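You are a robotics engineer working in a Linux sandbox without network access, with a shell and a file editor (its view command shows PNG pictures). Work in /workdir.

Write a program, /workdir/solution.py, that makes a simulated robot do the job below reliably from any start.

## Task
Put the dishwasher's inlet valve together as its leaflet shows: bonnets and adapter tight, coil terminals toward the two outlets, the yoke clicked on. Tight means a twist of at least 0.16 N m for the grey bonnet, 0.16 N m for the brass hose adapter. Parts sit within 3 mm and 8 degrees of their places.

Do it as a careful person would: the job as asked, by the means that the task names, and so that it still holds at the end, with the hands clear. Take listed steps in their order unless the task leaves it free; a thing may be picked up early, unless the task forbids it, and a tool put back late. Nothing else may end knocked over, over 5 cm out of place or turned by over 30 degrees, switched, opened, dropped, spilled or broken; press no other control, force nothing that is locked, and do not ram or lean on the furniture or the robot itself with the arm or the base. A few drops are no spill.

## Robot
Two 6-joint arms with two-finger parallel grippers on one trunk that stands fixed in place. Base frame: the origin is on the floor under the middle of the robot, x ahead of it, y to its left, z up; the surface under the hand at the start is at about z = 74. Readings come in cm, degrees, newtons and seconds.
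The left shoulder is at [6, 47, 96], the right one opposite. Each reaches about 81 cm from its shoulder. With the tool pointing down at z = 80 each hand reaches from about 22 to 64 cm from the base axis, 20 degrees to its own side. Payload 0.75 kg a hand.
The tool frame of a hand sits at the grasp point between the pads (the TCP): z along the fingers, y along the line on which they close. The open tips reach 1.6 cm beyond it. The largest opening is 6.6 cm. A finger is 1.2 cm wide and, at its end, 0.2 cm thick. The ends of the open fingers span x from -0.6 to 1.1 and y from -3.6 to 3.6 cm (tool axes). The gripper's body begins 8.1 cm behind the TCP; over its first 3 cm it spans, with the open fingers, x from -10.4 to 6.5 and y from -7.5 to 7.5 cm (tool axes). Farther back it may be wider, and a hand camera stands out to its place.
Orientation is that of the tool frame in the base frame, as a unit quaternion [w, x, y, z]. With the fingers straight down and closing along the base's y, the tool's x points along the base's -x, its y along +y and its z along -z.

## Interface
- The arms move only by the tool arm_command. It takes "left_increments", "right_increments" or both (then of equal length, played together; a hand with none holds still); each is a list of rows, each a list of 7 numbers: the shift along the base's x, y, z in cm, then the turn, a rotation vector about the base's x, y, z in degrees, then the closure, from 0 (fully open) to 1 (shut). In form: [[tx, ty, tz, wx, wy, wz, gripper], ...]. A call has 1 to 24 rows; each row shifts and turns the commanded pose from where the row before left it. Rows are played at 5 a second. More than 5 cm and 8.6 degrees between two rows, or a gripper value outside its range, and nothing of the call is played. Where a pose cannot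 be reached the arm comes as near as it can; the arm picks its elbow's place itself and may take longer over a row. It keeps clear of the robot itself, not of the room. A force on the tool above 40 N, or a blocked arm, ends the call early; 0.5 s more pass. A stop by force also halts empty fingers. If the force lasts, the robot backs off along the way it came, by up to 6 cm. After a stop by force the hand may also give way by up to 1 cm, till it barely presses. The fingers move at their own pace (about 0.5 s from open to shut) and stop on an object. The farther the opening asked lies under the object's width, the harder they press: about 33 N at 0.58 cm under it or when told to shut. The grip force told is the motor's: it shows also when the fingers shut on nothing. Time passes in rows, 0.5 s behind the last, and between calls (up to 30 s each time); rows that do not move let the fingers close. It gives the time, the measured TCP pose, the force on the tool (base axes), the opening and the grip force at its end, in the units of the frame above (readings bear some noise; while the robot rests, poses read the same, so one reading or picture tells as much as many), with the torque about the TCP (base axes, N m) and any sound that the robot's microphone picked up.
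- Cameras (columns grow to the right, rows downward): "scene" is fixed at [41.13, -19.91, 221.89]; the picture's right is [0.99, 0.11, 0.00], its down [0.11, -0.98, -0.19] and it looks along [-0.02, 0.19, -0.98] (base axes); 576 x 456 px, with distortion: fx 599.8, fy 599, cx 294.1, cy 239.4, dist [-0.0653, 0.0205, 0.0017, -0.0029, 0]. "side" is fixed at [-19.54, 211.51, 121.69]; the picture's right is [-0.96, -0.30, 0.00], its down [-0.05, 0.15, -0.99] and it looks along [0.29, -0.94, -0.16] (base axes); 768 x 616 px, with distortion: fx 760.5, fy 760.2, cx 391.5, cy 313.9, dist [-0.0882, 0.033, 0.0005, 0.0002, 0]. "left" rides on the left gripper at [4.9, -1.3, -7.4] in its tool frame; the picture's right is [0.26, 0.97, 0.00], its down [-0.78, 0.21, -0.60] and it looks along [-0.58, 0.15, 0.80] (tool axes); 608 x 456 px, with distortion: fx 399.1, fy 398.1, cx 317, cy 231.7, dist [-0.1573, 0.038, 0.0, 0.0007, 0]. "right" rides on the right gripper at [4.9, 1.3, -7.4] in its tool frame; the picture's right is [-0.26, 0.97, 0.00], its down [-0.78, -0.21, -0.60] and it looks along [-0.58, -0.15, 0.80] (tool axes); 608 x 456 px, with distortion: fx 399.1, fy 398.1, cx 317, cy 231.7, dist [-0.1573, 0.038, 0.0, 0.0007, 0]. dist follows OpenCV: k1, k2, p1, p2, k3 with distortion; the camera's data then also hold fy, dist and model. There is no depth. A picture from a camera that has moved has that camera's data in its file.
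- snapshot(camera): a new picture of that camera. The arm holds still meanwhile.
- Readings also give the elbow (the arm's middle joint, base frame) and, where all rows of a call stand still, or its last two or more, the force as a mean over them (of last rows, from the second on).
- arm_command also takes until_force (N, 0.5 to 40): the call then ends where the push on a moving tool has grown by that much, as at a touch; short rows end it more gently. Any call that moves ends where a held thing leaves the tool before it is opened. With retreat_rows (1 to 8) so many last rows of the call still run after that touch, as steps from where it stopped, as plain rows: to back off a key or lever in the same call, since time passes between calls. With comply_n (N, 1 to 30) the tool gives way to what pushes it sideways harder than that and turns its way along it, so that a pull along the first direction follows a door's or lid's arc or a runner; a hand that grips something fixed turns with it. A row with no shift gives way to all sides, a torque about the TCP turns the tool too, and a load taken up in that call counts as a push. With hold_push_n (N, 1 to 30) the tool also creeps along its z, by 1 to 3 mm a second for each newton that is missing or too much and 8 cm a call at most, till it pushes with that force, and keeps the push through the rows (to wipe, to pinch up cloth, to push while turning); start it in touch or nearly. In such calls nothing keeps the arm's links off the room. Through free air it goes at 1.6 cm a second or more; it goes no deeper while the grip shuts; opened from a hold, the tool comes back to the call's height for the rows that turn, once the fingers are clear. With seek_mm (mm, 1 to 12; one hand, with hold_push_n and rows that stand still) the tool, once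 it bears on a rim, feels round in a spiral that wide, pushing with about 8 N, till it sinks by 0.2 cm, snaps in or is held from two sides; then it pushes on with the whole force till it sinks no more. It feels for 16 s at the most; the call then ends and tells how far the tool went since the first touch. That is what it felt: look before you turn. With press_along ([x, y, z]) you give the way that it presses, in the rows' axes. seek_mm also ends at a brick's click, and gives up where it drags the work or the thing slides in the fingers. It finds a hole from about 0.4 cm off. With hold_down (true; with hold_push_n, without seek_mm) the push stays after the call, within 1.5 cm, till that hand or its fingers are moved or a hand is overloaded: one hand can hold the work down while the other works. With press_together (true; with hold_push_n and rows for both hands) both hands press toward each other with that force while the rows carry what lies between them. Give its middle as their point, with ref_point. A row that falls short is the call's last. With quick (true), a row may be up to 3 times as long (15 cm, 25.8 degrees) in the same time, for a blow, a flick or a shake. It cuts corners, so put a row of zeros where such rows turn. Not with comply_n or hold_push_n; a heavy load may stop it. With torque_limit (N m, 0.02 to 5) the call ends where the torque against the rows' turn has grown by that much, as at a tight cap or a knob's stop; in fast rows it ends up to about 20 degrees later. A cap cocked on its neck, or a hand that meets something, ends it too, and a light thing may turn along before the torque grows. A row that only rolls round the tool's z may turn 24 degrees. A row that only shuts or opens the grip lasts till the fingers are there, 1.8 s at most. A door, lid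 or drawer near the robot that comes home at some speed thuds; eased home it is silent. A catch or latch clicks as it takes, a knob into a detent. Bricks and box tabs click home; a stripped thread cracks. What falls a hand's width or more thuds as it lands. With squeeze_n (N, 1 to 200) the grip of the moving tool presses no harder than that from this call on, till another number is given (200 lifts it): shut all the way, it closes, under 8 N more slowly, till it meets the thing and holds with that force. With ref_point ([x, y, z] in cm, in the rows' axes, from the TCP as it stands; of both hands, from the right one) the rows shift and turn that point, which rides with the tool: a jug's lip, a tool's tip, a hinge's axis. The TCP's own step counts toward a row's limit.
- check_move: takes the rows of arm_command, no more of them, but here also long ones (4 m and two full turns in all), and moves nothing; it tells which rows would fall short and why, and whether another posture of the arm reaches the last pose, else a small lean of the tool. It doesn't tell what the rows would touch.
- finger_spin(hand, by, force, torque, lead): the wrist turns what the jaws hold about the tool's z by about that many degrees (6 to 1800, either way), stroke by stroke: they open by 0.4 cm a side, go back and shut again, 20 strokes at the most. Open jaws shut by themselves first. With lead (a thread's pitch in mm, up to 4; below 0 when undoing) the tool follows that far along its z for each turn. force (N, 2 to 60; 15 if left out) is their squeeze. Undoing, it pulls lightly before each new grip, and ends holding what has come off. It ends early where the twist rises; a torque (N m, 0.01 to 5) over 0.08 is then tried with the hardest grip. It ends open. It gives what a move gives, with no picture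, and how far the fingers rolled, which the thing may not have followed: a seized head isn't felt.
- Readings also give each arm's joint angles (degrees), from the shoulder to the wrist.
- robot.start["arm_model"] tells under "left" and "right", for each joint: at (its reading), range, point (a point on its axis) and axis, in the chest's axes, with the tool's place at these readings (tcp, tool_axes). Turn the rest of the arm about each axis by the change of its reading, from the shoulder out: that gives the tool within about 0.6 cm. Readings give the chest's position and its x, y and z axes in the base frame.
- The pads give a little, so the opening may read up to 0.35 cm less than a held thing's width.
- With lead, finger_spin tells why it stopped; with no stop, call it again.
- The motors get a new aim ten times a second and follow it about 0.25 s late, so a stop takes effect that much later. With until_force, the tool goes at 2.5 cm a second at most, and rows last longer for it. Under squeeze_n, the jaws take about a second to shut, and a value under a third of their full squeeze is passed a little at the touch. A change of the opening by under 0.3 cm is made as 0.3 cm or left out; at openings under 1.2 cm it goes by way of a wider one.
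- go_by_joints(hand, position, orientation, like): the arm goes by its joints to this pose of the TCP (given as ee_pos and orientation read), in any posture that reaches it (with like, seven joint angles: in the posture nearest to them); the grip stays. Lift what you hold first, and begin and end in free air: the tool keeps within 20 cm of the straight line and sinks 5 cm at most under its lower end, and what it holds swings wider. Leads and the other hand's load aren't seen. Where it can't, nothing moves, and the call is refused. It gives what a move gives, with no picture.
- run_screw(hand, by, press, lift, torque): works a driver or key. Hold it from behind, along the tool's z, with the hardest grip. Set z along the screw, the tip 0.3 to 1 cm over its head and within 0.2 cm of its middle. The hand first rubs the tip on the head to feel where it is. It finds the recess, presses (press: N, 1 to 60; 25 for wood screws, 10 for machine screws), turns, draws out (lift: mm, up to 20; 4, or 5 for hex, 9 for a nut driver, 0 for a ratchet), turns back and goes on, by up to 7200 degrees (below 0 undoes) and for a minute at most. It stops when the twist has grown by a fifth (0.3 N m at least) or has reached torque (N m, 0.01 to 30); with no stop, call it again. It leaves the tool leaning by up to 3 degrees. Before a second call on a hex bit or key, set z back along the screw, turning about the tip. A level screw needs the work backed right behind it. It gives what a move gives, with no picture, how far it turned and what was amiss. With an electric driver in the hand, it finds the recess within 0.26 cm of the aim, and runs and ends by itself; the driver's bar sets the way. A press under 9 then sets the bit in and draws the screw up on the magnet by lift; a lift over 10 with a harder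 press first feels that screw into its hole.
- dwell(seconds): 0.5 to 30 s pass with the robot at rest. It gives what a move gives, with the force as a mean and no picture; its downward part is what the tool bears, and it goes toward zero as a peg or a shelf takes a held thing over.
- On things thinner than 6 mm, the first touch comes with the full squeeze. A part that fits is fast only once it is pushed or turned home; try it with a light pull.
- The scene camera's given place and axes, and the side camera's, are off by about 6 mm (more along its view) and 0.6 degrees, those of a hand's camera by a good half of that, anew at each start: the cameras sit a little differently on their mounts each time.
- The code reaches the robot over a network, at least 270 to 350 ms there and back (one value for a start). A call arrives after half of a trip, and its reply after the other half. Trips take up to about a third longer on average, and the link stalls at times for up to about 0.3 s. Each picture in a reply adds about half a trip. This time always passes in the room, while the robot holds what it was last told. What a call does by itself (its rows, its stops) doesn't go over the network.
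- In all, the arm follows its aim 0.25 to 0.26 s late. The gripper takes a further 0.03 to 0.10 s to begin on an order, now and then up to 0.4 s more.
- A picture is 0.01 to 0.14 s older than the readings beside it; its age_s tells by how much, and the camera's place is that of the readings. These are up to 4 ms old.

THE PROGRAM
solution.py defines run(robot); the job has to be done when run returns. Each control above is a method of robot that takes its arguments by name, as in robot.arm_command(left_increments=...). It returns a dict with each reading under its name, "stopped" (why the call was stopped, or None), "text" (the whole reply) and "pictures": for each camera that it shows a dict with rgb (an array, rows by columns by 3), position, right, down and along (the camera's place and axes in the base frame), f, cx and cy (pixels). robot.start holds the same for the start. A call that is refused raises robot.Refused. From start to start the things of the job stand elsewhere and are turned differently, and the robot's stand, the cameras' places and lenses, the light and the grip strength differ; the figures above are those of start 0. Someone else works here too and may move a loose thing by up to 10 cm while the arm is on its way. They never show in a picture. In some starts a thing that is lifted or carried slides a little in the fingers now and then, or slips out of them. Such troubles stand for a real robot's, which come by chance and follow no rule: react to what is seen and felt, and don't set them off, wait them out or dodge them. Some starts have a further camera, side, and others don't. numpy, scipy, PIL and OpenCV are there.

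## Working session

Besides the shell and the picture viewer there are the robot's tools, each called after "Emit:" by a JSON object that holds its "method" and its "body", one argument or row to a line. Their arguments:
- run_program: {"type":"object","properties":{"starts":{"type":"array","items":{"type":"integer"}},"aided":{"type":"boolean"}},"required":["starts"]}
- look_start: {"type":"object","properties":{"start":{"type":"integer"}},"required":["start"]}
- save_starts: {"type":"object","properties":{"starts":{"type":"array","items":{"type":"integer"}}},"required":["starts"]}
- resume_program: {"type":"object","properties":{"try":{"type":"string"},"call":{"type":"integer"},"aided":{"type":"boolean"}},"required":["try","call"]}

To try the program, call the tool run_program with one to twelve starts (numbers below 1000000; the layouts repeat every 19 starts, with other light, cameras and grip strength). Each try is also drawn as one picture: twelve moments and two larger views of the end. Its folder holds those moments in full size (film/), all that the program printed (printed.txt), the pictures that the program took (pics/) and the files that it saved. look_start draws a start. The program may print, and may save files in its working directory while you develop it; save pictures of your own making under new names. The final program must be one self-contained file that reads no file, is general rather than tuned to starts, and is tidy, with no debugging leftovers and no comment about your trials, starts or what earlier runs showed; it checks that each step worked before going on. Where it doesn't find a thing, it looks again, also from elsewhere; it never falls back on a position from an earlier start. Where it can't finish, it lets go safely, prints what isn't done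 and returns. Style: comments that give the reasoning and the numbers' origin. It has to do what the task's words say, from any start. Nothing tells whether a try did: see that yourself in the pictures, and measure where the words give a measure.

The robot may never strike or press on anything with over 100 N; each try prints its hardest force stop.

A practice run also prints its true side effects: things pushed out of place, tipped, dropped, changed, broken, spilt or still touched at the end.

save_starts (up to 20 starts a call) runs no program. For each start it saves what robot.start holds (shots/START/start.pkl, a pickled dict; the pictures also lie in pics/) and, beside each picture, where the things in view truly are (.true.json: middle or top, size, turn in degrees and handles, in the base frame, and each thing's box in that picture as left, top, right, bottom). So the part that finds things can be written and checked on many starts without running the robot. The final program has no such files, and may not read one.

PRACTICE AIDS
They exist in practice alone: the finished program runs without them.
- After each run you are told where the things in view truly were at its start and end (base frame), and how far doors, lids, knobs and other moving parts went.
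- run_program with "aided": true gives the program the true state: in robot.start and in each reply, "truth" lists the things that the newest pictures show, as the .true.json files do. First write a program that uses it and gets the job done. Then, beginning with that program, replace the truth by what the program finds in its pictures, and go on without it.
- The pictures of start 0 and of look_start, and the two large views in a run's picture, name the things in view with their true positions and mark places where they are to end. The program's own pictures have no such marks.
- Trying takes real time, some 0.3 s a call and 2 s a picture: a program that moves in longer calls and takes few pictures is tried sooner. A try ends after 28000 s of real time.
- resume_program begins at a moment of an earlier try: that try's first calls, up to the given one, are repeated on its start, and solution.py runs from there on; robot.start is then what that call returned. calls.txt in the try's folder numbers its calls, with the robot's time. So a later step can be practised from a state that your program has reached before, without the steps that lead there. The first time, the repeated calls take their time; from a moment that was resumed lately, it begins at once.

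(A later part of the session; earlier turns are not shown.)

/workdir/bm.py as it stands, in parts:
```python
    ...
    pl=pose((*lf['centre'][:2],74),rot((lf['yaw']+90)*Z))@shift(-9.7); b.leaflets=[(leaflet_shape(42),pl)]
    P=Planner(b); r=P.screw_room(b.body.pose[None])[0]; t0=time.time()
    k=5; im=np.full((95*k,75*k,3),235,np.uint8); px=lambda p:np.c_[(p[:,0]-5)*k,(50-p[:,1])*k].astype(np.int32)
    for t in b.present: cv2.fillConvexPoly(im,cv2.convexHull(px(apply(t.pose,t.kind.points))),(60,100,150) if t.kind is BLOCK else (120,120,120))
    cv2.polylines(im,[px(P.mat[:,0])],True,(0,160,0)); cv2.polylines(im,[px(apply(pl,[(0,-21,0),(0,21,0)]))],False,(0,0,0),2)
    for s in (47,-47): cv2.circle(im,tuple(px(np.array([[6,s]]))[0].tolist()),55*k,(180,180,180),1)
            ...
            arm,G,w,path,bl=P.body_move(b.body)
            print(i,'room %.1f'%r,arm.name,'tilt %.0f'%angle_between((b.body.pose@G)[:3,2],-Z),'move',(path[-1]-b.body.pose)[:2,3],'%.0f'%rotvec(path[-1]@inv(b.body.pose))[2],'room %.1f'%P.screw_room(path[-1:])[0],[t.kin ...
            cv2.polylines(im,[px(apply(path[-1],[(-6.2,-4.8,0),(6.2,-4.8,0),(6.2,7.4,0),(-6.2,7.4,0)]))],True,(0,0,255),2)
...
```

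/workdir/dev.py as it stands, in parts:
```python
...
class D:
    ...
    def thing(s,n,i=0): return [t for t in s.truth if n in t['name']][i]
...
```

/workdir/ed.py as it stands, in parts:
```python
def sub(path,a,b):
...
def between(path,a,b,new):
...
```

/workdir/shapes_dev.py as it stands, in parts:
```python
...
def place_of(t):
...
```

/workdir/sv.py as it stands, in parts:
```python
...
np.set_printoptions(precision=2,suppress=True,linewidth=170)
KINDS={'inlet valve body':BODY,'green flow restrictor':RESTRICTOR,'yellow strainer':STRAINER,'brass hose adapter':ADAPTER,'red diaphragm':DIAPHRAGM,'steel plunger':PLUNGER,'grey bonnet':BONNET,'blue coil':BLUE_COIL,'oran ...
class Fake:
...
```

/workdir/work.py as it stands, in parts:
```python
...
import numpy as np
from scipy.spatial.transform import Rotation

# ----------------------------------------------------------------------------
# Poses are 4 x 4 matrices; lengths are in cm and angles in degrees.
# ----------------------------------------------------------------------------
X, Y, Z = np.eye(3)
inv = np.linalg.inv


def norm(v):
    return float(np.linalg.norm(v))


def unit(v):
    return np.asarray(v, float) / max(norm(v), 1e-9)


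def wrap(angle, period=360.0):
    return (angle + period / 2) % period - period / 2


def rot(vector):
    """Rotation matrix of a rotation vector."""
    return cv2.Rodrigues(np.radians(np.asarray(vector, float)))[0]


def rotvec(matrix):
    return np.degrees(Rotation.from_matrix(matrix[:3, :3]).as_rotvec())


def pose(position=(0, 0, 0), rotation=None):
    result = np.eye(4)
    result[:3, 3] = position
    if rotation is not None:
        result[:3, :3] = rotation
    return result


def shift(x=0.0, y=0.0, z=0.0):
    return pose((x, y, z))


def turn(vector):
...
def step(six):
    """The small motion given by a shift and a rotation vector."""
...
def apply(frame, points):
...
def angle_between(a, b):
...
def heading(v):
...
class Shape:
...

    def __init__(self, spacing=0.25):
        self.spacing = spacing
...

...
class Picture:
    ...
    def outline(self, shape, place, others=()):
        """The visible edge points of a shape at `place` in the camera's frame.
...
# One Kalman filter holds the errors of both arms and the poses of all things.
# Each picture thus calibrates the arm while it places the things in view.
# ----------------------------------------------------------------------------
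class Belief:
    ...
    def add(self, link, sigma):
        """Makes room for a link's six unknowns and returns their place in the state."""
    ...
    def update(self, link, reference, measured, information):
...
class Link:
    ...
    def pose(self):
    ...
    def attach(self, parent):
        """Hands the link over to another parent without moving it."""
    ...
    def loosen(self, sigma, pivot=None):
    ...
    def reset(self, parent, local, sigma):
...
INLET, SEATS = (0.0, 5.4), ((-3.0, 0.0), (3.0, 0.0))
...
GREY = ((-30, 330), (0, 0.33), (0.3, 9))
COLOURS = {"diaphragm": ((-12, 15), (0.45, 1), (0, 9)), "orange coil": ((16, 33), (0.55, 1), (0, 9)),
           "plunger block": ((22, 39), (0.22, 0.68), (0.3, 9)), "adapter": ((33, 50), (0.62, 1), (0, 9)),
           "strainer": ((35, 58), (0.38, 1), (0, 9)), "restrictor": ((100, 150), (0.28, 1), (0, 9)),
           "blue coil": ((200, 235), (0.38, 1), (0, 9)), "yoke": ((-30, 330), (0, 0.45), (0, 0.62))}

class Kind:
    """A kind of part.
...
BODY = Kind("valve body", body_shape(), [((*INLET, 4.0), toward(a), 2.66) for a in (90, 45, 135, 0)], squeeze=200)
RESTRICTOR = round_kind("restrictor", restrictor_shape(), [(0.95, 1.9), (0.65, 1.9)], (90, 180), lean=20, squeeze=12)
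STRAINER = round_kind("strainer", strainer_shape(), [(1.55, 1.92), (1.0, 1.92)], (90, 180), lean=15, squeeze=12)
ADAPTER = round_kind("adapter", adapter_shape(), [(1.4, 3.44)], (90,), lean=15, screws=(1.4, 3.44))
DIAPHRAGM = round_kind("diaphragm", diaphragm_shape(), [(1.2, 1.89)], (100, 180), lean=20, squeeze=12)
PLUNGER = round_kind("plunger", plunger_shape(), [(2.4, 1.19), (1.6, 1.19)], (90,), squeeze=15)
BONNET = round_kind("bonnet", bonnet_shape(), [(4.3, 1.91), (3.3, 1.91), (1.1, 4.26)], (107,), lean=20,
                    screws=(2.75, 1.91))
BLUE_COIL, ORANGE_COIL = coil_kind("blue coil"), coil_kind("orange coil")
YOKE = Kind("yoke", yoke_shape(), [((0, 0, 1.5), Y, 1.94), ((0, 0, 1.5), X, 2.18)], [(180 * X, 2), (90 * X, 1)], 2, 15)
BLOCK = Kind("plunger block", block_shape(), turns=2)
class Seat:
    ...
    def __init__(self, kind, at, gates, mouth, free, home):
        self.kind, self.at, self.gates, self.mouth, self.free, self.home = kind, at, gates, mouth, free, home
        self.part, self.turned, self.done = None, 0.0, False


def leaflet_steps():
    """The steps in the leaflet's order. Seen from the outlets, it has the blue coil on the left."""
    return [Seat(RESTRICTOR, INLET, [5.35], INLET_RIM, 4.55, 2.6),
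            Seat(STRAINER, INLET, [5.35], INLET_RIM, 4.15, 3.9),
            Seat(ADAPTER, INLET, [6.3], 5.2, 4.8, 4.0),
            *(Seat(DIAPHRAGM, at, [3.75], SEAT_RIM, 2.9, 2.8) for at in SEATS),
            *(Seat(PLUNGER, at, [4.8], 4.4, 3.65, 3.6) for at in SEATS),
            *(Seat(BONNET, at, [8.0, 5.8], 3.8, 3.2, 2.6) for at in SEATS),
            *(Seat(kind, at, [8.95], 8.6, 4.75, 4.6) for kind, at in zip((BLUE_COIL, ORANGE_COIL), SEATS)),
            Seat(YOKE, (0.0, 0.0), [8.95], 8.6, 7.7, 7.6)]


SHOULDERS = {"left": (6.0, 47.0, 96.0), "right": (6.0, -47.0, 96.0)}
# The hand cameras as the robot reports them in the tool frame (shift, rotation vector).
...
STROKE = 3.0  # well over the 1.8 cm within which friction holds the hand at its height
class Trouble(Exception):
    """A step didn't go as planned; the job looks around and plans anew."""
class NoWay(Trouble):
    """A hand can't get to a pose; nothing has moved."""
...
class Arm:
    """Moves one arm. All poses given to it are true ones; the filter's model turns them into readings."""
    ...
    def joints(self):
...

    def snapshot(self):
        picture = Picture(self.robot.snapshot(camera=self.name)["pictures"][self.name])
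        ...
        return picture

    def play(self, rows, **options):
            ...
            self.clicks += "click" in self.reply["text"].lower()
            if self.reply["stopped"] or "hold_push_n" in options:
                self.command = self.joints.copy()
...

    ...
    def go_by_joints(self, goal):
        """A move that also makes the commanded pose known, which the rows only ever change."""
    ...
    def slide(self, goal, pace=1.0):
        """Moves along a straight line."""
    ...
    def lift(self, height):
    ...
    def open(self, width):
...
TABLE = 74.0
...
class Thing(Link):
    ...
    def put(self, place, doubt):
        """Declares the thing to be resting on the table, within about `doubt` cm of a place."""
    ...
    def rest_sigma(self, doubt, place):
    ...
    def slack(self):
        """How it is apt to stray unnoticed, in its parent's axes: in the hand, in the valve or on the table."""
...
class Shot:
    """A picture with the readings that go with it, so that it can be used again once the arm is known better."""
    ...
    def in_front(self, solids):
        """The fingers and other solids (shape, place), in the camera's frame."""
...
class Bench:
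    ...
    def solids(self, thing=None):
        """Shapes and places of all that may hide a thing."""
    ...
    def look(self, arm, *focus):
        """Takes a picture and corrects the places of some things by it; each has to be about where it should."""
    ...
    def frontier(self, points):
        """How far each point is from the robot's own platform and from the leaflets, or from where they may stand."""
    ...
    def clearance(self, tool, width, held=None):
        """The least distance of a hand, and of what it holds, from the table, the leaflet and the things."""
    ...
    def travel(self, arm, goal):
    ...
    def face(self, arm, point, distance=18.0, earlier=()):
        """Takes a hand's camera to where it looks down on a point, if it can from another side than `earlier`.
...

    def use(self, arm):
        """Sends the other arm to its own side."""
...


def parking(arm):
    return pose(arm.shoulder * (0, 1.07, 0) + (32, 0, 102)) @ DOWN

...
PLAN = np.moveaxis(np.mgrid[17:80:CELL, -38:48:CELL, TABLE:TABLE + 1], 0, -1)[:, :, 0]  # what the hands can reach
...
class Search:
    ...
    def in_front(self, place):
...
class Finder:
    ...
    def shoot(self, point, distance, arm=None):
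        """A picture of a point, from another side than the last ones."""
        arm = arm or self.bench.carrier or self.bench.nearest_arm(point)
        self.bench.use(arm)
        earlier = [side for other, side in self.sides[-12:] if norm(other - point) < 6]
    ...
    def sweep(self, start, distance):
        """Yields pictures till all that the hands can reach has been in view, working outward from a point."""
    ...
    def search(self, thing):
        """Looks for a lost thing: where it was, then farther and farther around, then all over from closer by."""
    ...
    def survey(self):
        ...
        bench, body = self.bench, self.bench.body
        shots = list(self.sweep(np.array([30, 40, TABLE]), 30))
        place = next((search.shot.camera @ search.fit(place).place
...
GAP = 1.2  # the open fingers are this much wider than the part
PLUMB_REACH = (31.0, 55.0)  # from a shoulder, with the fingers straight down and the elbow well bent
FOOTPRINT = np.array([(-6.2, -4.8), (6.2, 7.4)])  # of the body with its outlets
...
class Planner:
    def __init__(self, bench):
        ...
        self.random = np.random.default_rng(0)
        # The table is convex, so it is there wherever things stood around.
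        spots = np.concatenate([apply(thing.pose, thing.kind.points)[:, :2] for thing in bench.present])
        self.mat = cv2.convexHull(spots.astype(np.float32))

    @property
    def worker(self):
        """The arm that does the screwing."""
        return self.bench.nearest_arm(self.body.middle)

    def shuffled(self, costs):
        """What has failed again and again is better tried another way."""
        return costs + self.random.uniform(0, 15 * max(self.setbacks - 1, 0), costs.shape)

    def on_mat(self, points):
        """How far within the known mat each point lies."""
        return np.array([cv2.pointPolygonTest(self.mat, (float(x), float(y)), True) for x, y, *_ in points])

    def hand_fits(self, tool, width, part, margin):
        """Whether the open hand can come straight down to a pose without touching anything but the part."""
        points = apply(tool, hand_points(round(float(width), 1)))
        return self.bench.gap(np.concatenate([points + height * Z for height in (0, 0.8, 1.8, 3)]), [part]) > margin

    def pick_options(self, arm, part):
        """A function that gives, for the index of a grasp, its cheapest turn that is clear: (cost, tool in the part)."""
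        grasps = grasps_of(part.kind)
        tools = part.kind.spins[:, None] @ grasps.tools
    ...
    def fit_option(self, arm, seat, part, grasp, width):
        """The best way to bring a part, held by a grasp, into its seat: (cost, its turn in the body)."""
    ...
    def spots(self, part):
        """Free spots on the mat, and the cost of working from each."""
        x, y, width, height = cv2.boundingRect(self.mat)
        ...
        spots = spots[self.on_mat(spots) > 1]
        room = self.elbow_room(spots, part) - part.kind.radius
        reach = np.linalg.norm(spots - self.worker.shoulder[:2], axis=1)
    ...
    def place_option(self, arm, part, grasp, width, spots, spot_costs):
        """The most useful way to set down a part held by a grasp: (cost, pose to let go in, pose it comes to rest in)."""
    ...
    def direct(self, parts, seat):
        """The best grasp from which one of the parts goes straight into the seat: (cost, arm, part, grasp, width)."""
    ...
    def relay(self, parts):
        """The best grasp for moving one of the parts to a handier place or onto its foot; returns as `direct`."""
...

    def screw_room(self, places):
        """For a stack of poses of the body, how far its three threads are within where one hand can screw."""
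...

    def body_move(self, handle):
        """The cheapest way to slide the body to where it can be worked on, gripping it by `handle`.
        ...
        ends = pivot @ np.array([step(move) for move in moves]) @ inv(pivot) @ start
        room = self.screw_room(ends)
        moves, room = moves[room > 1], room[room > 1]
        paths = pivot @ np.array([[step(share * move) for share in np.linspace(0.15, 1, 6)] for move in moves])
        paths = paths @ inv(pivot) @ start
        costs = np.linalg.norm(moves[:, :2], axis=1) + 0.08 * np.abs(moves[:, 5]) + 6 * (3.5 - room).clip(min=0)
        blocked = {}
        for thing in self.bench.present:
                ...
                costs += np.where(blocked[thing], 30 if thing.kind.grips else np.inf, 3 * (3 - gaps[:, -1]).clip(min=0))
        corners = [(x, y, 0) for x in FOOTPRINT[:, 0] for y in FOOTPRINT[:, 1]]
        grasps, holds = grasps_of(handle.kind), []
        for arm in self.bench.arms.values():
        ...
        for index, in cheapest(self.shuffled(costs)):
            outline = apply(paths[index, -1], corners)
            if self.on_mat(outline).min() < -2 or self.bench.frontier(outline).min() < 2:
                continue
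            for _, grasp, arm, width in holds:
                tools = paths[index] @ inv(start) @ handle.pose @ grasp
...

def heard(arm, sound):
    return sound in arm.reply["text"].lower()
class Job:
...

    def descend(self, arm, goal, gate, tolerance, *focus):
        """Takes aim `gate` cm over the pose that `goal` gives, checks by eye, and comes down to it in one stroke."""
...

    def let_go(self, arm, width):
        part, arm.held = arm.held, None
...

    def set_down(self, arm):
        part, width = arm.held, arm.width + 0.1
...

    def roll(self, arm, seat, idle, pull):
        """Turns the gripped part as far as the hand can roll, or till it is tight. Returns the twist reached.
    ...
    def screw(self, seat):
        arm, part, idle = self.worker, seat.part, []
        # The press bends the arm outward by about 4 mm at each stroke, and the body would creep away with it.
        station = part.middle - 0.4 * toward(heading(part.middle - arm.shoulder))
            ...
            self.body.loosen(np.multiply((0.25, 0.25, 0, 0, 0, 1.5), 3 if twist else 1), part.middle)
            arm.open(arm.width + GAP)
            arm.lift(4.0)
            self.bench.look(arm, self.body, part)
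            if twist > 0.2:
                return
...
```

View /workdir/v/a.png

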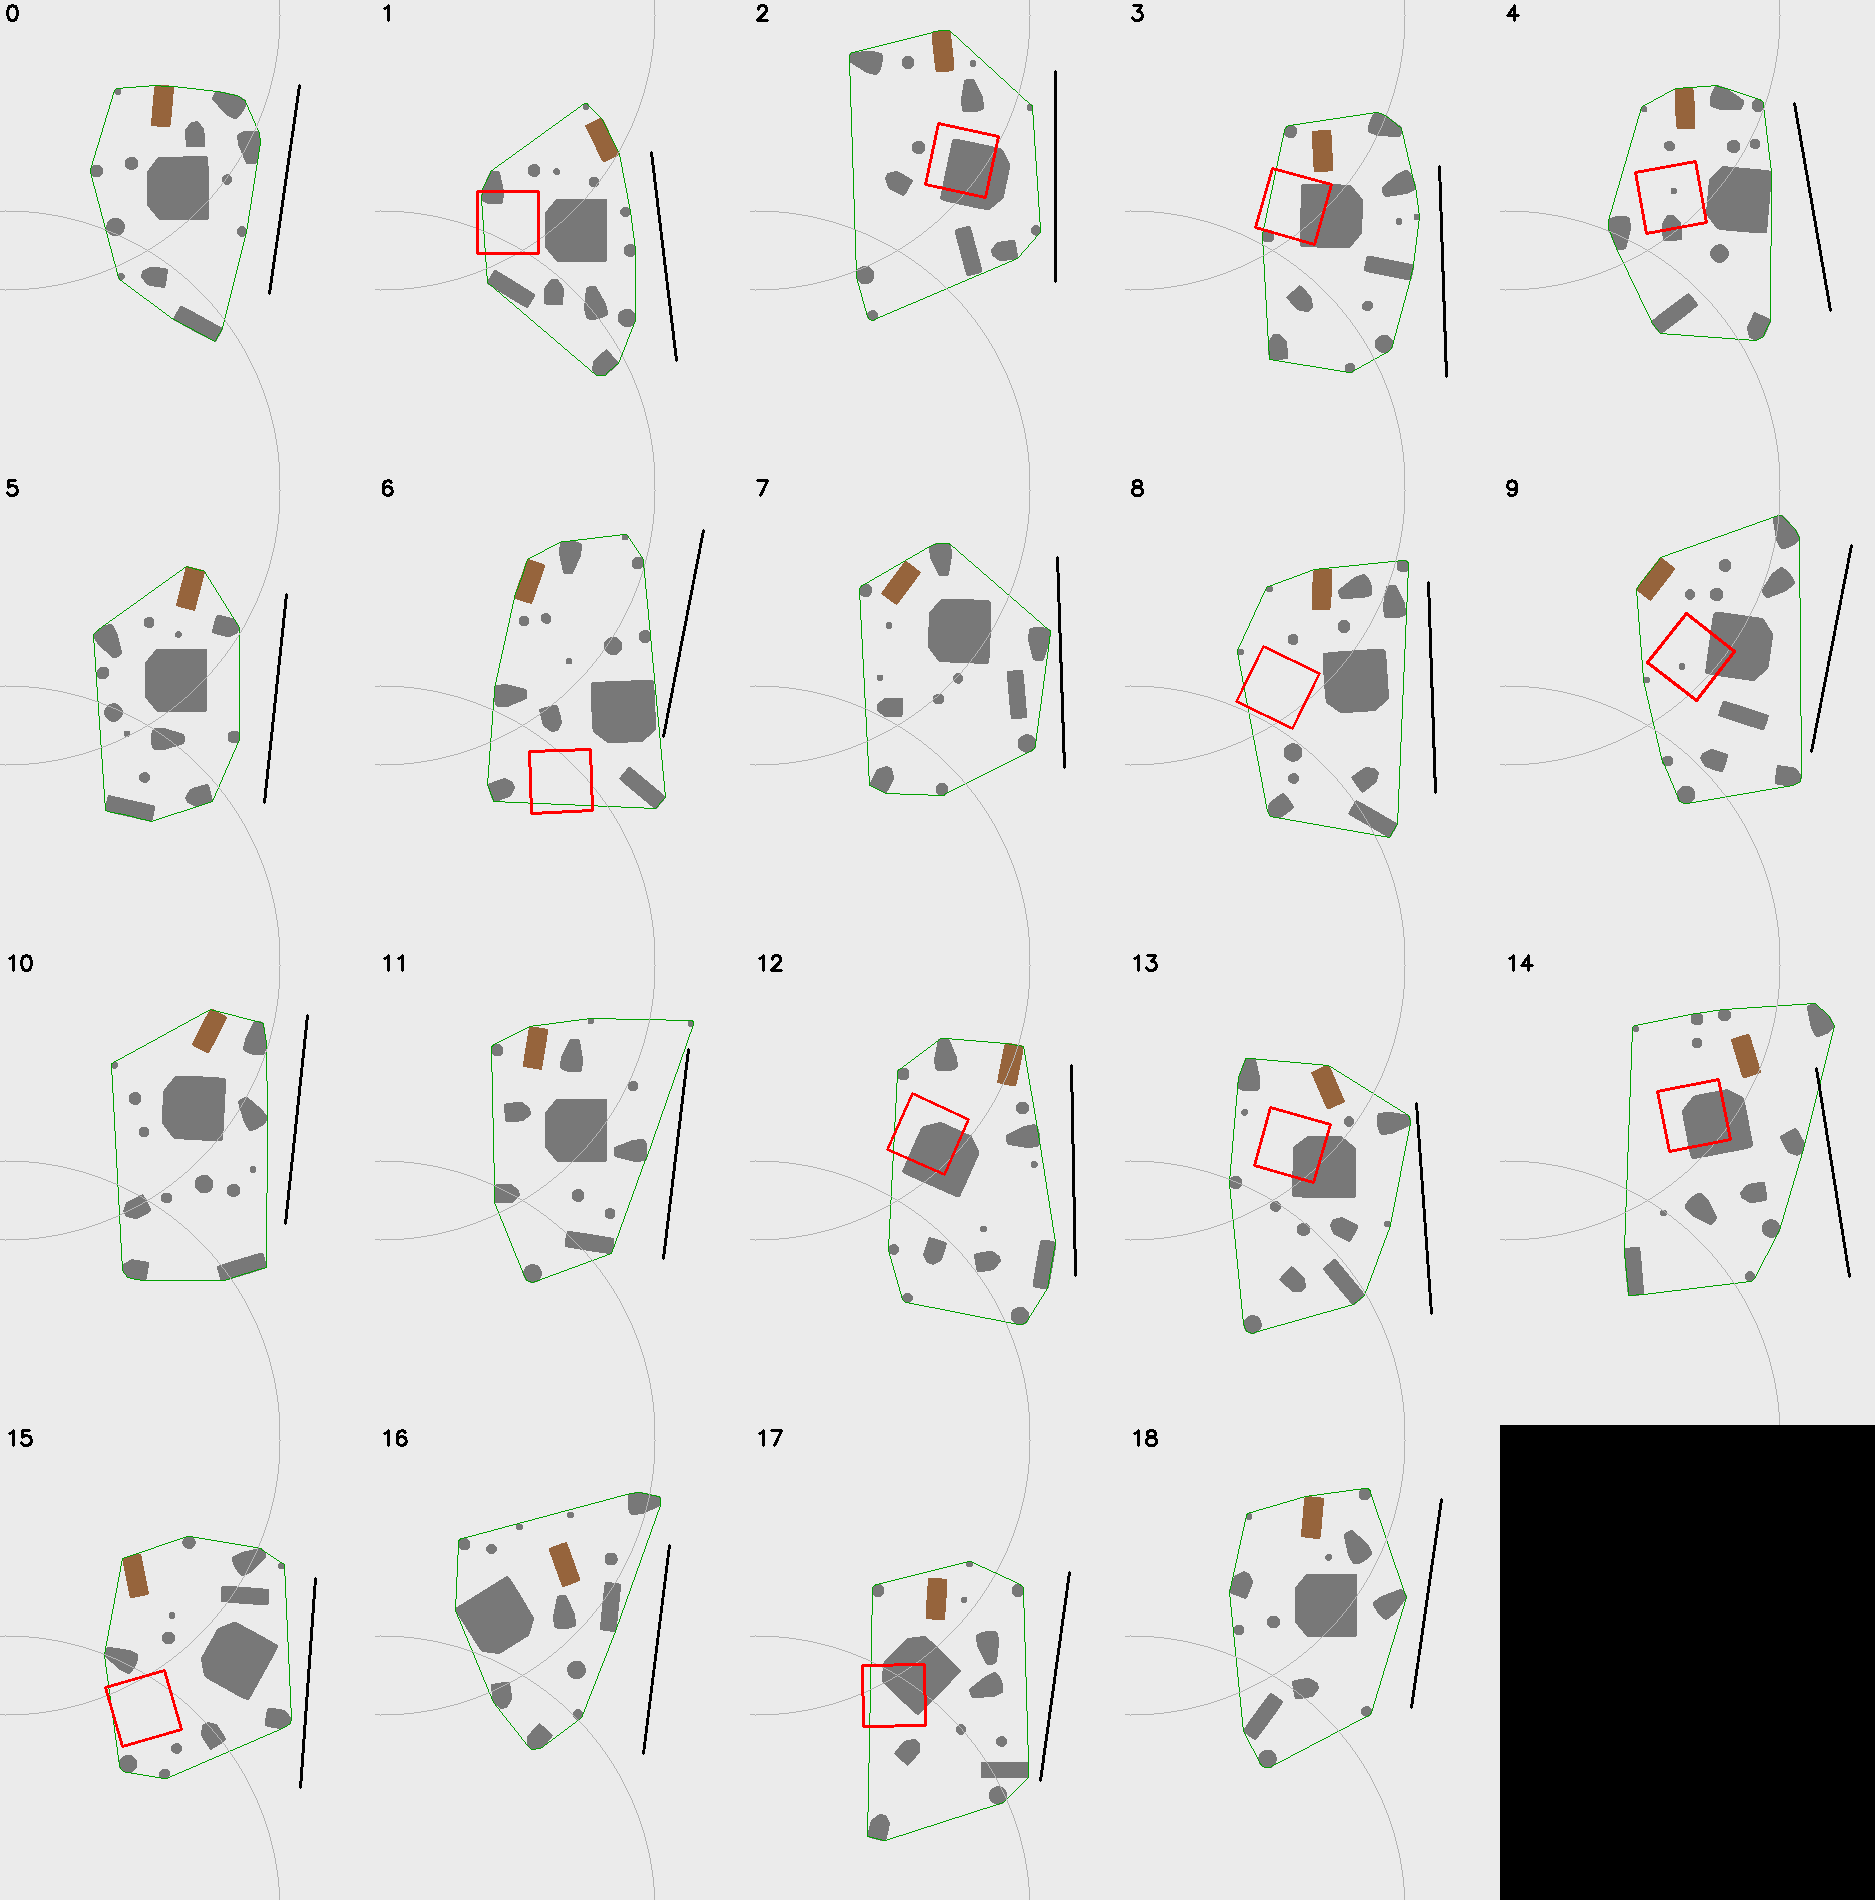

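```bash
cd /workdir; cat > /tmp/e2.py <<'E'
import sys; sys.path.insert(0,'/workdir')
from ed import *
sub('src/a_geom.py','from scipy.spatial.transform','from scipy.spatial import ConvexHull\nfrom scipy.spatial.transform')
between('src/i_plan.py','        # The table is convex','    def shuffled','''        # The table is convex, so it is there wherever things stood around.
        self.table = ConvexHull(np.concatenate([apply(thing.pose, thing.kind.points)[:, :2] for thing in bench.present]))

    def on_table(self, points):
        """How far within the known table each point lies."""
        return -(points[..., :2] @ self.table.equations[:, :2].T + self.table.equations[:, 2]).max(-1)

    def screw_room(self, arm, places):
        """For a pose of the body, or a stack, how far its three threads are within where a hand can screw."""
        axes = (places @ np.transpose([(*at, 0, 1) for at in (INLET, *SEATS)])).swapaxes(-1, -2)[..., :3]
        reach = np.linalg.norm((axes - arm.shoulder)[..., :2], axis=-1)
        # The camera mount swings 11.5 cm wide of the axis, 15.5 cm over the table.
        aloft = self.bench.frontier(axes.reshape(-1, 3) + (11.5, 0, 15.5)).reshape(reach.shape) - 1
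        return np.min([reach - PLUMB_REACH[0], PLUMB_REACH[1] - reach, aloft], axis=(0, -1))

    @property
    def worker(self):
        """The arm that does the screwing."""
        return max(self.bench.arms.values(), key=lambda arm: self.screw_room(arm, self.body.pose))

    @property
    def body_is_handy(self):
        return self.screw_room(self.worker, self.body.pose) > 0

''')
between('src/i_plan.py','    def on_mat','    def hand_fits','')
between('src/i_plan.py','    def screw_room(self, places)','    def body_move','')
between('src/i_plan.py','        """Free spots on the mat','        room = self.elbow','''        """Free spots on the table, and the cost of working from each."""
        spots = PLAN[::8, ::8, :2].reshape(-1, 2)
        spots = spots[self.on_table(spots) > 1]
''')
sub('src/i_plan.py','''        room = self.screw_room(ends)
        moves, room = moves[room > 1], room[room > 1]
''','''        room = np.max([self.screw_room(arm, ends) for arm in self.bench.arms.values()], 0)
        corners = np.array([(x, y, 0, 1) for x in FOOTPRINT[:, 0] for y in FOOTPRINT[:, 1]])
        corners = (ends @ corners.T).swapaxes(1, 2)[..., :3]
        overhang = -self.on_table(corners).min(1)
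        fit = (room > 1) & (overhang < 2) & (self.bench.frontier(corners.reshape(-1, 3)).reshape(-1, 4).min(1) > 2)
        moves, room, overhang = moves[fit], room[fit], overhang[fit]
''')
sub('src/i_plan.py','''        paths = pivot @ np.array([[step(share * move) for share in np.linspace(0.15, 1, 6)] for move in moves])
        paths = paths @ inv(pivot) @ start
        costs = np.linalg.norm(moves[:, :2], axis=1) + 0.08 * np.abs(moves[:, 5]) + 6 * (3.5 - room).clip(min=0)
''','''        paths = np.reshape([step(share * move) for move in moves for share in np.linspace(0.15, 1, 6)], (-1, 6, 4, 4))
        paths = pivot @ paths @ inv(pivot) @ start
        costs = (np.linalg.norm(moves[:, :2], axis=1) + 0.1 * np.abs(moves[:, 5])
                 + 8 * (3.5 - room).clip(min=0) + 4 * overhang.clip(min=0))
''')
sub('src/i_plan.py','''        corners = [(x, y, 0) for x in FOOTPRINT[:, 0] for y in FOOTPRINT[:, 1]]
        grasps''','''        grasps''')
sub('src/i_plan.py','''            outline = apply(paths[index, -1], corners)
            if self.on_mat(outline).min() < -2 or self.bench.frontier(outline).min() < 2:
                continue
''','')
sub('src/e_parts.py','''        self.part, self.turned, self.done = None, 0.0, False
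''','''        self.part, self.turned, self.done = None, 0.0, False

    def take_in(self, part, body):
        """Declares a part that has just been let go to be in this seat."""
        self.part, self.turned = part, 0.0
        part.parent = body
        part.reset(body, shift(*self.at, self.free if self.kind.screws else self.home), part.slack())
        part.lost = False

    def holds_its_part(self):
        """Whether the part is seen where it belongs, well within the 3 mm and 8 degrees that are allowed."""
        place = self.part.local
        askew = np.abs(wrap(heading(place[:3, 0]), 360 / len(self.kind.spins))) * (not self.kind.round)
        return (norm(place[:2, 3] - self.at) < 0.25 and place[2, 3] < self.home + 0.3
                and angle_between(place[:3, 2], Z) < 6 and askew < 5)
''')
between('src/j_job.py','def heard','    def descend','''class Hands:
    """The single motions of the job."""

    def __init__(self, bench, planner):
        self.bench, self.body, self.planner = bench, bench.body, planner

''')
between('src/j_job.py','    def let_go','    def roll','''    def let_go(self, arm):
        """Opens the fingers a little and draws them up. What they held stays where it is."""
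        if arm.held:
            arm.held.attach(None)
        arm.held = None
        arm.open(arm.width + GAP)
        arm.lift(4.0)

    def set_down(self, arm):
        """Puts the held part on the table, in the handiest place and stance that its grasp allows."""
        part, width = arm.held, arm.width + 0.1
        _, stance, rest = self.planner.place_option(arm, part, inv(part.local), width, *self.planner.spots(part))
        if stance is None:
            raise NoWay(f"there is no room for the {part.kind.name}")

        def goal():
            return shift(z=-0.05) @ stance @ inv(part.local)

        gate = self.gate(goal(), width, part)
        self.bench.travel(arm, shift(z=gate + STROKE) @ goal())
        self.bench.look(arm, part)
        self.descend(arm, goal, gate, 0.2, part)
        moved = (part.pose - stance)[:2, 3]
        self.let_go(arm)
        if not part.lost:
            part.put(shift(*moved) @ rest, 0.4 + 0.04 * angle_between(stance[:3, 2], rest[:3, 2]))
            self.bench.face(arm, part.middle)
            self.bench.look(arm, part)

    def slide_body(self, arm, handle, grasp, width, place):
        self.grip(arm, handle, grasp, width, 200)
        hold = inv(self.body.pose) @ arm.pose
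        # A hair's lift keeps the arm's sag from pressing the body onto the table.
        arm.slide(shift(z=0.2) @ place @ hold, 0.5)
        place = arm.pose @ inv(hold)
        self.body.put(shift(*place[:2, 3], TABLE) @ turn(heading(place[:3, 0]) * Z), 1.0)
        self.let_go(arm)
        self.bench.face(arm, self.body.middle, 22)
        self.bench.look(arm, self.body)

    def insert(self, arm, seat, spin):
        """Brings the held part into its seat, down to where it can be let go."""
        part, body = arm.held, self.body

        def tool_at(height):
            return body.pose @ shift(*seat.at, height) @ spin @ inv(part.local)

        self.bench.travel(arm, tool_at(seat.gates[0] + STROKE))
        self.bench.look(arm, body, part)
        for gate, end in zip(seat.gates, [*seat.gates[1:], seat.free]):
            if self.descend(arm, lambda: tool_at(end), gate - end, 0.035 if end == seat.free else 0.1, body, part) > 1:
                break
        # A part that strikes a rim may shove the body, or slide up between the fingers.
        body.loosen(body.rest_sigma(0.05, body.local))
        part.loosen(part.slack())
        self.bench.look(arm, body, part)
        if part.pose[2, 3] - body.pose[2, 3] > (seat.free + 0.5 if seat.kind.screws else seat.mouth - 0.15):
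            raise Trouble(f"the {part.kind.name} didn't enter its seat")

''')
sub('src/j_job.py','''        arm, part, idle = self.worker, seat.part, []
''','''        arm, part, idle = self.planner.worker, seat.part, []
''')
sub('src/j_job.py','''            arm.open(arm.width + GAP)
            arm.lift(4.0)
            self.bench.look(arm, self.body, part)
''','''            self.let_go(arm)
            self.bench.look(arm, self.body, part)
''')
open('src/j_job.py','a').write('''
    def click(self, seat):
        """Presses the yoke down, harder and harder, till its catches click."""
        arm = self.planner.worker
        if arm.closure < 1:
            _, arm, *hold = self.planner.direct([seat.part], seat)
            self.grip(arm, *hold, 200)
        for press in (10, 20, 30):
            if not arm.clicks:
                arm.play([np.zeros(6)] * 12, hold_push_n=press, press_along=[0, 0, -1])
        if not arm.clicks:
            arm.play([np.r_[0, 0, -0.15, 0, 0, 0]] * 20, until_force=38)
        self.let_go(arm)
        self.body.loosen((0.25, 0.25, 0, 0, 0, 1.5))
        self.bench.look(arm, self.body, seat.part)
        if not arm.clicks:
            raise Trouble("the yoke didn't click")
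''')
open('src/k_run.py','w').write('''

# ----------------------------------------------------------------------------
# The job: one action at a time, each chosen by how things stand
# ----------------------------------------------------------------------------
PATIENCE = 12  # setbacks in one step, after which the job is given up


class Job:
    def __init__(self, bench):
        self.bench, self.body = bench, bench.body
        self.finder, self.planner = Finder(bench), Planner(bench)
        self.hands = Hands(bench, self.planner)
        self.steps = leaflet_steps()
        self.missing = set()  # lost things that were searched for in vain
        self.attempts = 0     # to insert the held part from its present grasp

    @property
    def undone(self):
        return [seat for seat in self.steps if not seat.done]

    def advance(self, seat):
        bench = self.bench
        spares = [thing for thing in bench.things
                  if thing.kind is seat.kind and not any(other.part is thing for other in self.steps)]
        lost = [thing for thing in bench.things if thing.lost and thing not in self.missing]
        if self.body.lost:
            self.relocate(self.body, seat)
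        elif bench.carrier:
            self.deliver(bench.carrier, seat)
        elif lost:
            self.relocate(lost[0], seat)
        elif not self.planner.body_is_handy:
            self.move_body()
        elif seat.part:
            self.finish(seat)
        elif all(part.lost for part in spares):
            self.missing -= set(spares)
            raise Trouble(f"the {seat.kind.name} is nowhere to be seen")
        else:
            parts = [part for part in spares if not part.lost]
            self.fetch(min(self.planner.direct(parts, seat), self.planner.relay(parts), key=lambda row: row[0] == np.inf))

    def fetch(self, choice):
        cost, *hold = choice
        if cost == np.inf:
            raise NoWay("no hand can take the next part")
        self.attempts = 0
        self.hands.take(*hold)
        hold[0].lift(2.0)

    def deliver(self, arm, seat):
        """Puts the held part into its seat, or else down."""
        part, spin = arm.held, None
        part.lost = self.bench.check(Shot(arm), part) is False
        if part.kind is seat.kind and not part.lost and self.attempts < 3 and self.planner.body_is_handy:
            spin = self.planner.fit_option(arm, seat, part, inv(part.local), arm.width + 0.1)[1]
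        if spin is None:
            return self.hands.set_down(arm)
        self.attempts += 1
        self.hands.insert(arm, seat, spin)
        plumb = angle_between(arm.pose[:3, 2], -Z) < 4 and norm((arm.pose - part.pose)[:2, 3]) < 0.45
        if plumb and arm is self.planner.worker and (seat.kind.screws or seat.kind is YOKE):
            arm.held = None
            seat.take_in(part, self.body)
            return self.finish(seat)
        self.hands.let_go(arm)
        seat.take_in(part, self.body)
        self.bench.look(arm, self.body, part)

    def finish(self, seat):
        """Makes a part fast in its seat, or makes sure that it sits there well; if it doesn't, it is fitted anew."""
        if seat.kind.screws:
            self.hands.screw(seat)
        elif seat.kind is YOKE:
            self.hands.click(seat)
        elif not (seat.holds_its_part() or self.inspect(seat.part) and seat.holds_its_part()):
            seat.part = None
            raise Trouble(f"the {seat.kind.name} doesn't sit well")
        seat.done, self.planner.setbacks = True, 0

    def inspect(self, part):
        """Looks at a part in the valve from two new sides. False if it is missed and never seen."""
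        found = []
        for _ in range(2):
            shot = self.finder.shoot(part.middle, 18)
            self.bench.check(shot, self.body)
            found.append(self.bench.check(shot, part))
        return True in found or False not in found

    def relocate(self, thing, next_seat):
        """Looks for a lost thing: in its seat if it may be there, else all over the table."""
        seat = next((seat for seat in self.steps if seat.part is thing), None)
        over_seat = norm((thing.middle - apply(self.body.pose, (*next_seat.at, 0)))[:2]) < 1
        if not seat and thing.kind is next_seat.kind and not next_seat.part and over_seat:
            seat = next_seat
            seat.take_in(thing, self.body)
        if seat and self.inspect(thing):
            thing.lost = False
            return
        thing.lost = True
        if self.finder.search(thing):
            if seat:
                seat.part, seat.done = None, False
        elif seat:
            thing.lost = False
        elif thing is self.body:
            raise Trouble("the valve body is nowhere to be seen")
        else:
            self.missing.add(thing)

    def move_body(self):
        """Slides the body to where a hand can screw on it, or first takes a part out of its way."""
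        handle = next((seat.part for seat in self.steps if seat.kind is ADAPTER and seat.part), self.body)
        arm, grasp, width, path, in_the_way = self.planner.body_move(handle)
        self.planner.reserved = path
        if in_the_way:
            self.fetch(self.planner.relay(in_the_way))
        else:
            self.hands.slide_body(arm, handle, grasp, width, path[-1])
            self.planner.reserved = path[:0]

    def recover(self):
        """Gets the hands clear of whatever they were at; a held part stays in the fingers."""
        for arm in self.bench.arms.values():
            if not arm.held and arm.closure == 1:
                arm.open(arm.width + GAP)
            if self.bench.clearance(arm.pose, arm.width, arm.held) < 2.5:
                arm.lift(4.0)
                arm.go_by_joints(arm.pose)

    def leave(self):
        if self.bench.carrier:
            self.hands.set_down(self.bench.carrier)
        self.bench.park()


def attempt(robot, action):
    """Runs an action. True if it went as planned; otherwise what went wrong is printed."""
    try:
        action()
    except (Trouble, robot.Refused) as trouble:
        print(f"Setback: {trouble}.")
        return False
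    return True


def surveyed_bench(robot):
    """The bench with its things found, or None. A survey that doesn't hold together is begun afresh."""
    for _ in range(3):
        bench = Bench(robot)
        if attempt(robot, Finder(bench).survey):
            return bench
        attempt(robot, bench.park)
    return None


def run(robot):
    bench = surveyed_bench(robot)
    if bench is None:
        print("Not done: nothing is assembled, as the valve body and its leaflet weren't made out.")
        return
    job = Job(bench)
    while job.undone and job.planner.setbacks < PATIENCE:
        if not attempt(robot, lambda: job.advance(job.undone[0])):
            job.planner.setbacks += 1
            attempt(robot, job.recover)
    attempt(robot, job.leave)
    if job.undone:
        print("Not done:", ", ".join(seat.kind.name for seat in job.undone))
    else:
        print("The valve is put together.")
''')
sub('src/k_run.py','''            self.fetch(min(self.planner.direct(parts, seat), self.planner.relay(parts), key=lambda row: row[0] == np.inf))
''','''            choice = self.planner.direct(parts, seat)
            self.fetch(choice if choice[0] < np.inf else self.planner.relay(parts))
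''')
between('src/g_bench.py','    def use(self, arm):','def parking','''    def park(self, busy=None):
        """Sends the arms, but for a busy one, to their own sides."""
        for arm in self.arms.values():
            if arm is not busy and norm((arm.pose - parking(arm))[:3, 3]) > 6:
                self.travel(arm, parking(arm))


''')
sub('src/h_find.py','self.bench.use(arm)','self.bench.park(busy=arm)')
sub('src/j_job.py','self.bench.use(arm)','self.bench.park(busy=arm)')
sub('src/h_find.py','''        shots = list(self.sweep(np.array([30, 40''','''        for arm in bench.arms.values():
            arm.go_by_joints(parking(arm))
        shots = list(self.sweep(np.array([30, 40''')
E
python3 /tmp/e2.py && sh build.sh && sed -i 's/P.screw_room(b.body.pose\[None\])\[0\]/P.screw_room(P.worker,b.body.pose)/; s/P.screw_room(path\[-1:\])\[0\]/max(P.screw_room(a,path[-1]) for a in b.arms.values())/; s/P.mat\[:,0\]/P.table.points[P.table.vertices]/' bm.py && python3 bm.py
cat > lab.py <<'E'
"""dev harness: recording robot wrapper and tracing (truth is only logged)"""
import pickle,sys,time,traceback,builtins
from work import *
import work
np.set_printoptions(precision=2,suppress=True,linewidth=190)
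from shapes_dev import place_of
G=dict(R=None,bench=None)
class Rec:
    def __init__(s,robot): s.r=robot; s.start=robot.start; s.truth=robot.start.get('truth'); s.Refused=robot.Refused; s.n=0; s.t=0; s.pics=0; G['R']=s
    def __getattr__(s,name):
        if name.startswith('_'): raise AttributeError(name)
        def f(**k):
            r=getattr(s.r,name)(**k); s.n+=1; s.t=r.get('t',s.t)
            if r.get('truth'): s.truth=r['truth']
            extra=[l for l in r['text'].split('\n') if l and not l.startswith(('left','right','chest','t:','stopped'))]
            if name=='snapshot': s.pics+=1
            elif r.get('stopped') or extra: log(f'   <{s.n}>',(r.get('stopped') or '')[:110],*extra)
            return r
        return f
    def __getstate__(s): return dict(n=s.n,truth=s.truth,t=s.t,pics=s.pics)
    def __setstate__(s,d): s.__dict__.update(d)
def log(*a):
    with open('log.txt','a') as f: builtins.print(*a,file=f)
KINDS={'inlet valve body':BODY,'green flow restrictor':RESTRICTOR,'yellow strainer':STRAINER,'brass hose adapter':ADAPTER,'red diaphragm':DIAPHRAGM,'steel plunger':PLUNGER,'grey bonnet':BONNET,'blue coil':BLUE_COIL,'orange coil':ORANGE_COIL,'black yoke':YOKE,'plunger block':BLOCK}
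def kind_named(n): return next(k for k in vars(work).values() if isinstance(k,Kind) and k.name==n)
Kind.__reduce__=lambda k:(kind_named,(k.name,))
def truth(t):
    L=[x for x in G['R'].truth or [] if KINDS.get(x['name']) is t.kind]
    return min(L,key=lambda x:norm(x['centre']-t.middle)) if L else None
def err(t):
    x=truth(t)
    if not x: return ''
    e=(apply(t.pose,inv(place_of(x))[:3,:3]@(x['centre']-place_of(x)[:3,3]))-x['centre'])*10
    return f"err{e.round(1)} tilt {angle_between(t.pose[:3,2],Z):.0f}/{x['tilt']}"
def rel(t):
    x=truth(t); y=truth(G['bench'].body)
    return x and y and f"true {apply(inv(place_of(y)),x['centre'])} t{x['tilt']} y{wrap(x['yaw']-y['yaw']):.0f} body{y['centre'][:2]} {y['yaw']}"
def N(): return f"[{G['R'].n}]"
def wrapm(cls,name,after=None,before=None):
    f=getattr(cls,name)
    def g(s,*a,**k):
        if before: before(s,*a,**k)
        r=f(s,*a,**k)
        if after: after(s,r,*a,**k)
        return r
    setattr(cls,name,g)
def trace():
    def m(s,r,shot,t,slack): s.lastm=getattr(s,'lastm',[])+[f's{r.support:.2f}v{r.in_view:.2f}']
    wrapm(Bench,'measure',m); wrapm(Bench,'__init__',lambda s,*a:G.update(bench=s))
    f=Bench.check
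    def check(s,shot,t):
        p0=t.middle; s.lastm=[]; r=f(s,shot,t)
        log(f'  {N()} {t.kind.name}',r,*s.lastm,'d',((t.middle-p0)*10).round(1),err(t))
        if r is False or (len(s.lastm)>1 and r and norm(t.middle-p0)>.3): keep(shot,t,'miss' if r is False else 'jump')
        return r
    Bench.check=check
    wrapm(Arm,'aim',lambda s,r,T,tol:log(f'  {N()} aimed',((s.pose-T)[:3,3]*10).round(1)))
    wrapm(Hands,'descend',lambda s,r,arm,goal,gate,*a:log(f'  {N()} down {gate:.1f}',((arm.pose-goal())[:3,3]*10).round(1),'F',arm.force))
    wrapm(Hands,'grip',lambda s,r,arm,t,g,w,sq:log(f' {N()} gripped {t.kind.name} {arm.name} tilt {angle_between(arm.pose[:3,2],-Z):.0f} pitch {angle_between(g[:3,2],-Z):.0f} w {arm.width}/{w} at',arm.pose[:3,3],'q',arm.joints.round()),
          lambda s,arm,t,g,w,sq:log(f' {N()} to grip {t.kind.name} {arm.name} at',t.middle,f'tilt {angle_between((t.pose@g)[:3,2],-Z):.0f} pitch {angle_between(g[:3,2],-Z):.0f}'))
    f2=Arm.play
    def play(s,rows,**k):
        q=s.joints[5]; r=f2(s,rows,**k)
        if 'hold_push_n' in k or 'until_force' in k: log(f'  {N()} roll {s.joints[5]-q:.0f} {"STOP" if r else ""} z {s.pose[2,3]:.2f} F',s.force,'T %.2f'%(s.torque@-s.pose[:3,2]),'w',s.width,[(x['centre'],x['yaw']) for x in s.robot.truth or [] if 'body' in x['name'] or norm(x['centre']-s.pose[:3,3])<2.8 and ('bonnet' in x['name'] or 'adapter' in x['name'] or 'yoke' in x['name'])])
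        return r
    Arm.play=play
    wrapm(Hands,'set_down',lambda s,r,arm:log(f' {N()} set down',arm.pose[:3,3]),lambda s,arm:log(f' {N()} to set down'))
    wrapm(Hands,'insert',lambda s,r,arm,seat,spin:log(f' {N()} inserted',(inv(s.body.pose)@arm.held.pose)[:3,3],rel(arm.held)),lambda s,arm,seat,spin:log(f' {N()} to insert'))
    wrapm(Hands,'slide_body',lambda s,r,arm,h,g,w,pl:log(f' {N()} slid body',s.body.pose[:3,3],'wanted',pl[:3,3],'yaw off %.0f'%rotvec(s.body.pose@inv(pl))[2]))
    wrapm(Job,'finish',lambda s,r,seat:log(f'== {N()} t={G["R"].t:.0f} done {seat.kind.name}',seat.part.local[:3,3],rel(seat.part)))
    wrapm(Job,'relocate',lambda s,r,t,seat:log(f' {N()} relocated {t.kind.name} lost={t.lost}',t.middle,err(t)),lambda s,t,seat:log(f' {N()} to relocate {t.kind.name}',t.middle))
    wrapm(Finder,'find',lambda s,r,t,shots,*a:(r or len(shots)>1) and log(f' {N()} find {t.kind.name}',r,t.middle,err(t)))
    wrapm(Finder,'calibrate',lambda s,r,b:log(f' {N()} calibrated',b.middle,err(b),*(a.tool.offsets.round(1) for a in s.bench.arms.values())))
    def pr(*a):
        log('!!',N(),*a); builtins.print(N(),*a)
    work.print=pr
def keep(shot,t,tag):
    """saves a picture with the believed outline"""
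    im=shot.picture.rgb[:,:,::-1].copy(); b=G['bench']
    _,_,uv,_,_=shot.picture.outline(t.shape,inv(shot.camera)@t.pose,shot.in_front(b.solids(t)))
    for u in uv: cv2.circle(im,tuple(np.round(u).astype(int).tolist()),1,(255,0,255),-1)
    cv2.imwrite(f'{tag}_{G["R"].n}_{t.kind.name.replace(" ","_")}.png',im)
def main(robot):
    trace(); R=Rec(robot); t0=time.process_time()
    try: work.run(R)
    except Exception: log(traceback.format_exc()); builtins.print(traceback.format_exc()[-900:])
    builtins.print('calls',R.n,'pics',R.pics,'t',R.t,'cpu %.0f'%(time.process_time()-t0))
E
cat > dev_solution.py <<'E'
import sys; sys.path.insert(0,'/workdir')
from lab import main as run
E
cp dev_solution.py solution.py
```

```text
0 room 3.1
1 room -6.0 left tilt 15 move [-12.    1.5] 0 room 3.0 ['bonnet'] 0.9s
2 room -2.2 left tilt 0 move [-3.  3.] -0 room 2.0 [] 0.6s
3 room -5.0 left tilt 0 move [-7.71  1.61] -15 room 1.9 ['diaphragm'] 0.3s
4 room -7.9 left tilt 15 move [-13.44   0.09] 15 room 3.4 ['orange coil', 'plunger'] 0.4s
5 room 1.1
6 room -14.0 right tilt 45 move [-11.29 -12.41] 90 room 1.1 [] 0.4s
7 room 1.9
8 room -7.3 left tilt 0 move [-14.91   0.09] -15 room 2.8 [] 0.4s
9 room -4.1 left tilt 0 move [-10.09  -2.57] -30 room 3.4 ['plunger'] 0.4s
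10 room 4.3
11 room 0.6
12 room -1.1 left tilt 0 move [-2.85  4.9 ] 15 room 4.0 [] 0.4s
13 room -4.0 left tilt 0 move [-6.11  4.29] -15 room 4.2 [] 0.5s
14 room -0.9 left tilt 0 move [-4.5  1.5] -0 room 3.5 [] 0.5s
15 room -12.6 left tilt 30 move [-17.77  -9.43] -45 room 3.0 [] 0.4s
16 room 7.7
17 room -5.6 right tilt 0 move [-3.71 -4.35] -45 room 1.1 [] 0.4s
18 room 0.6
```

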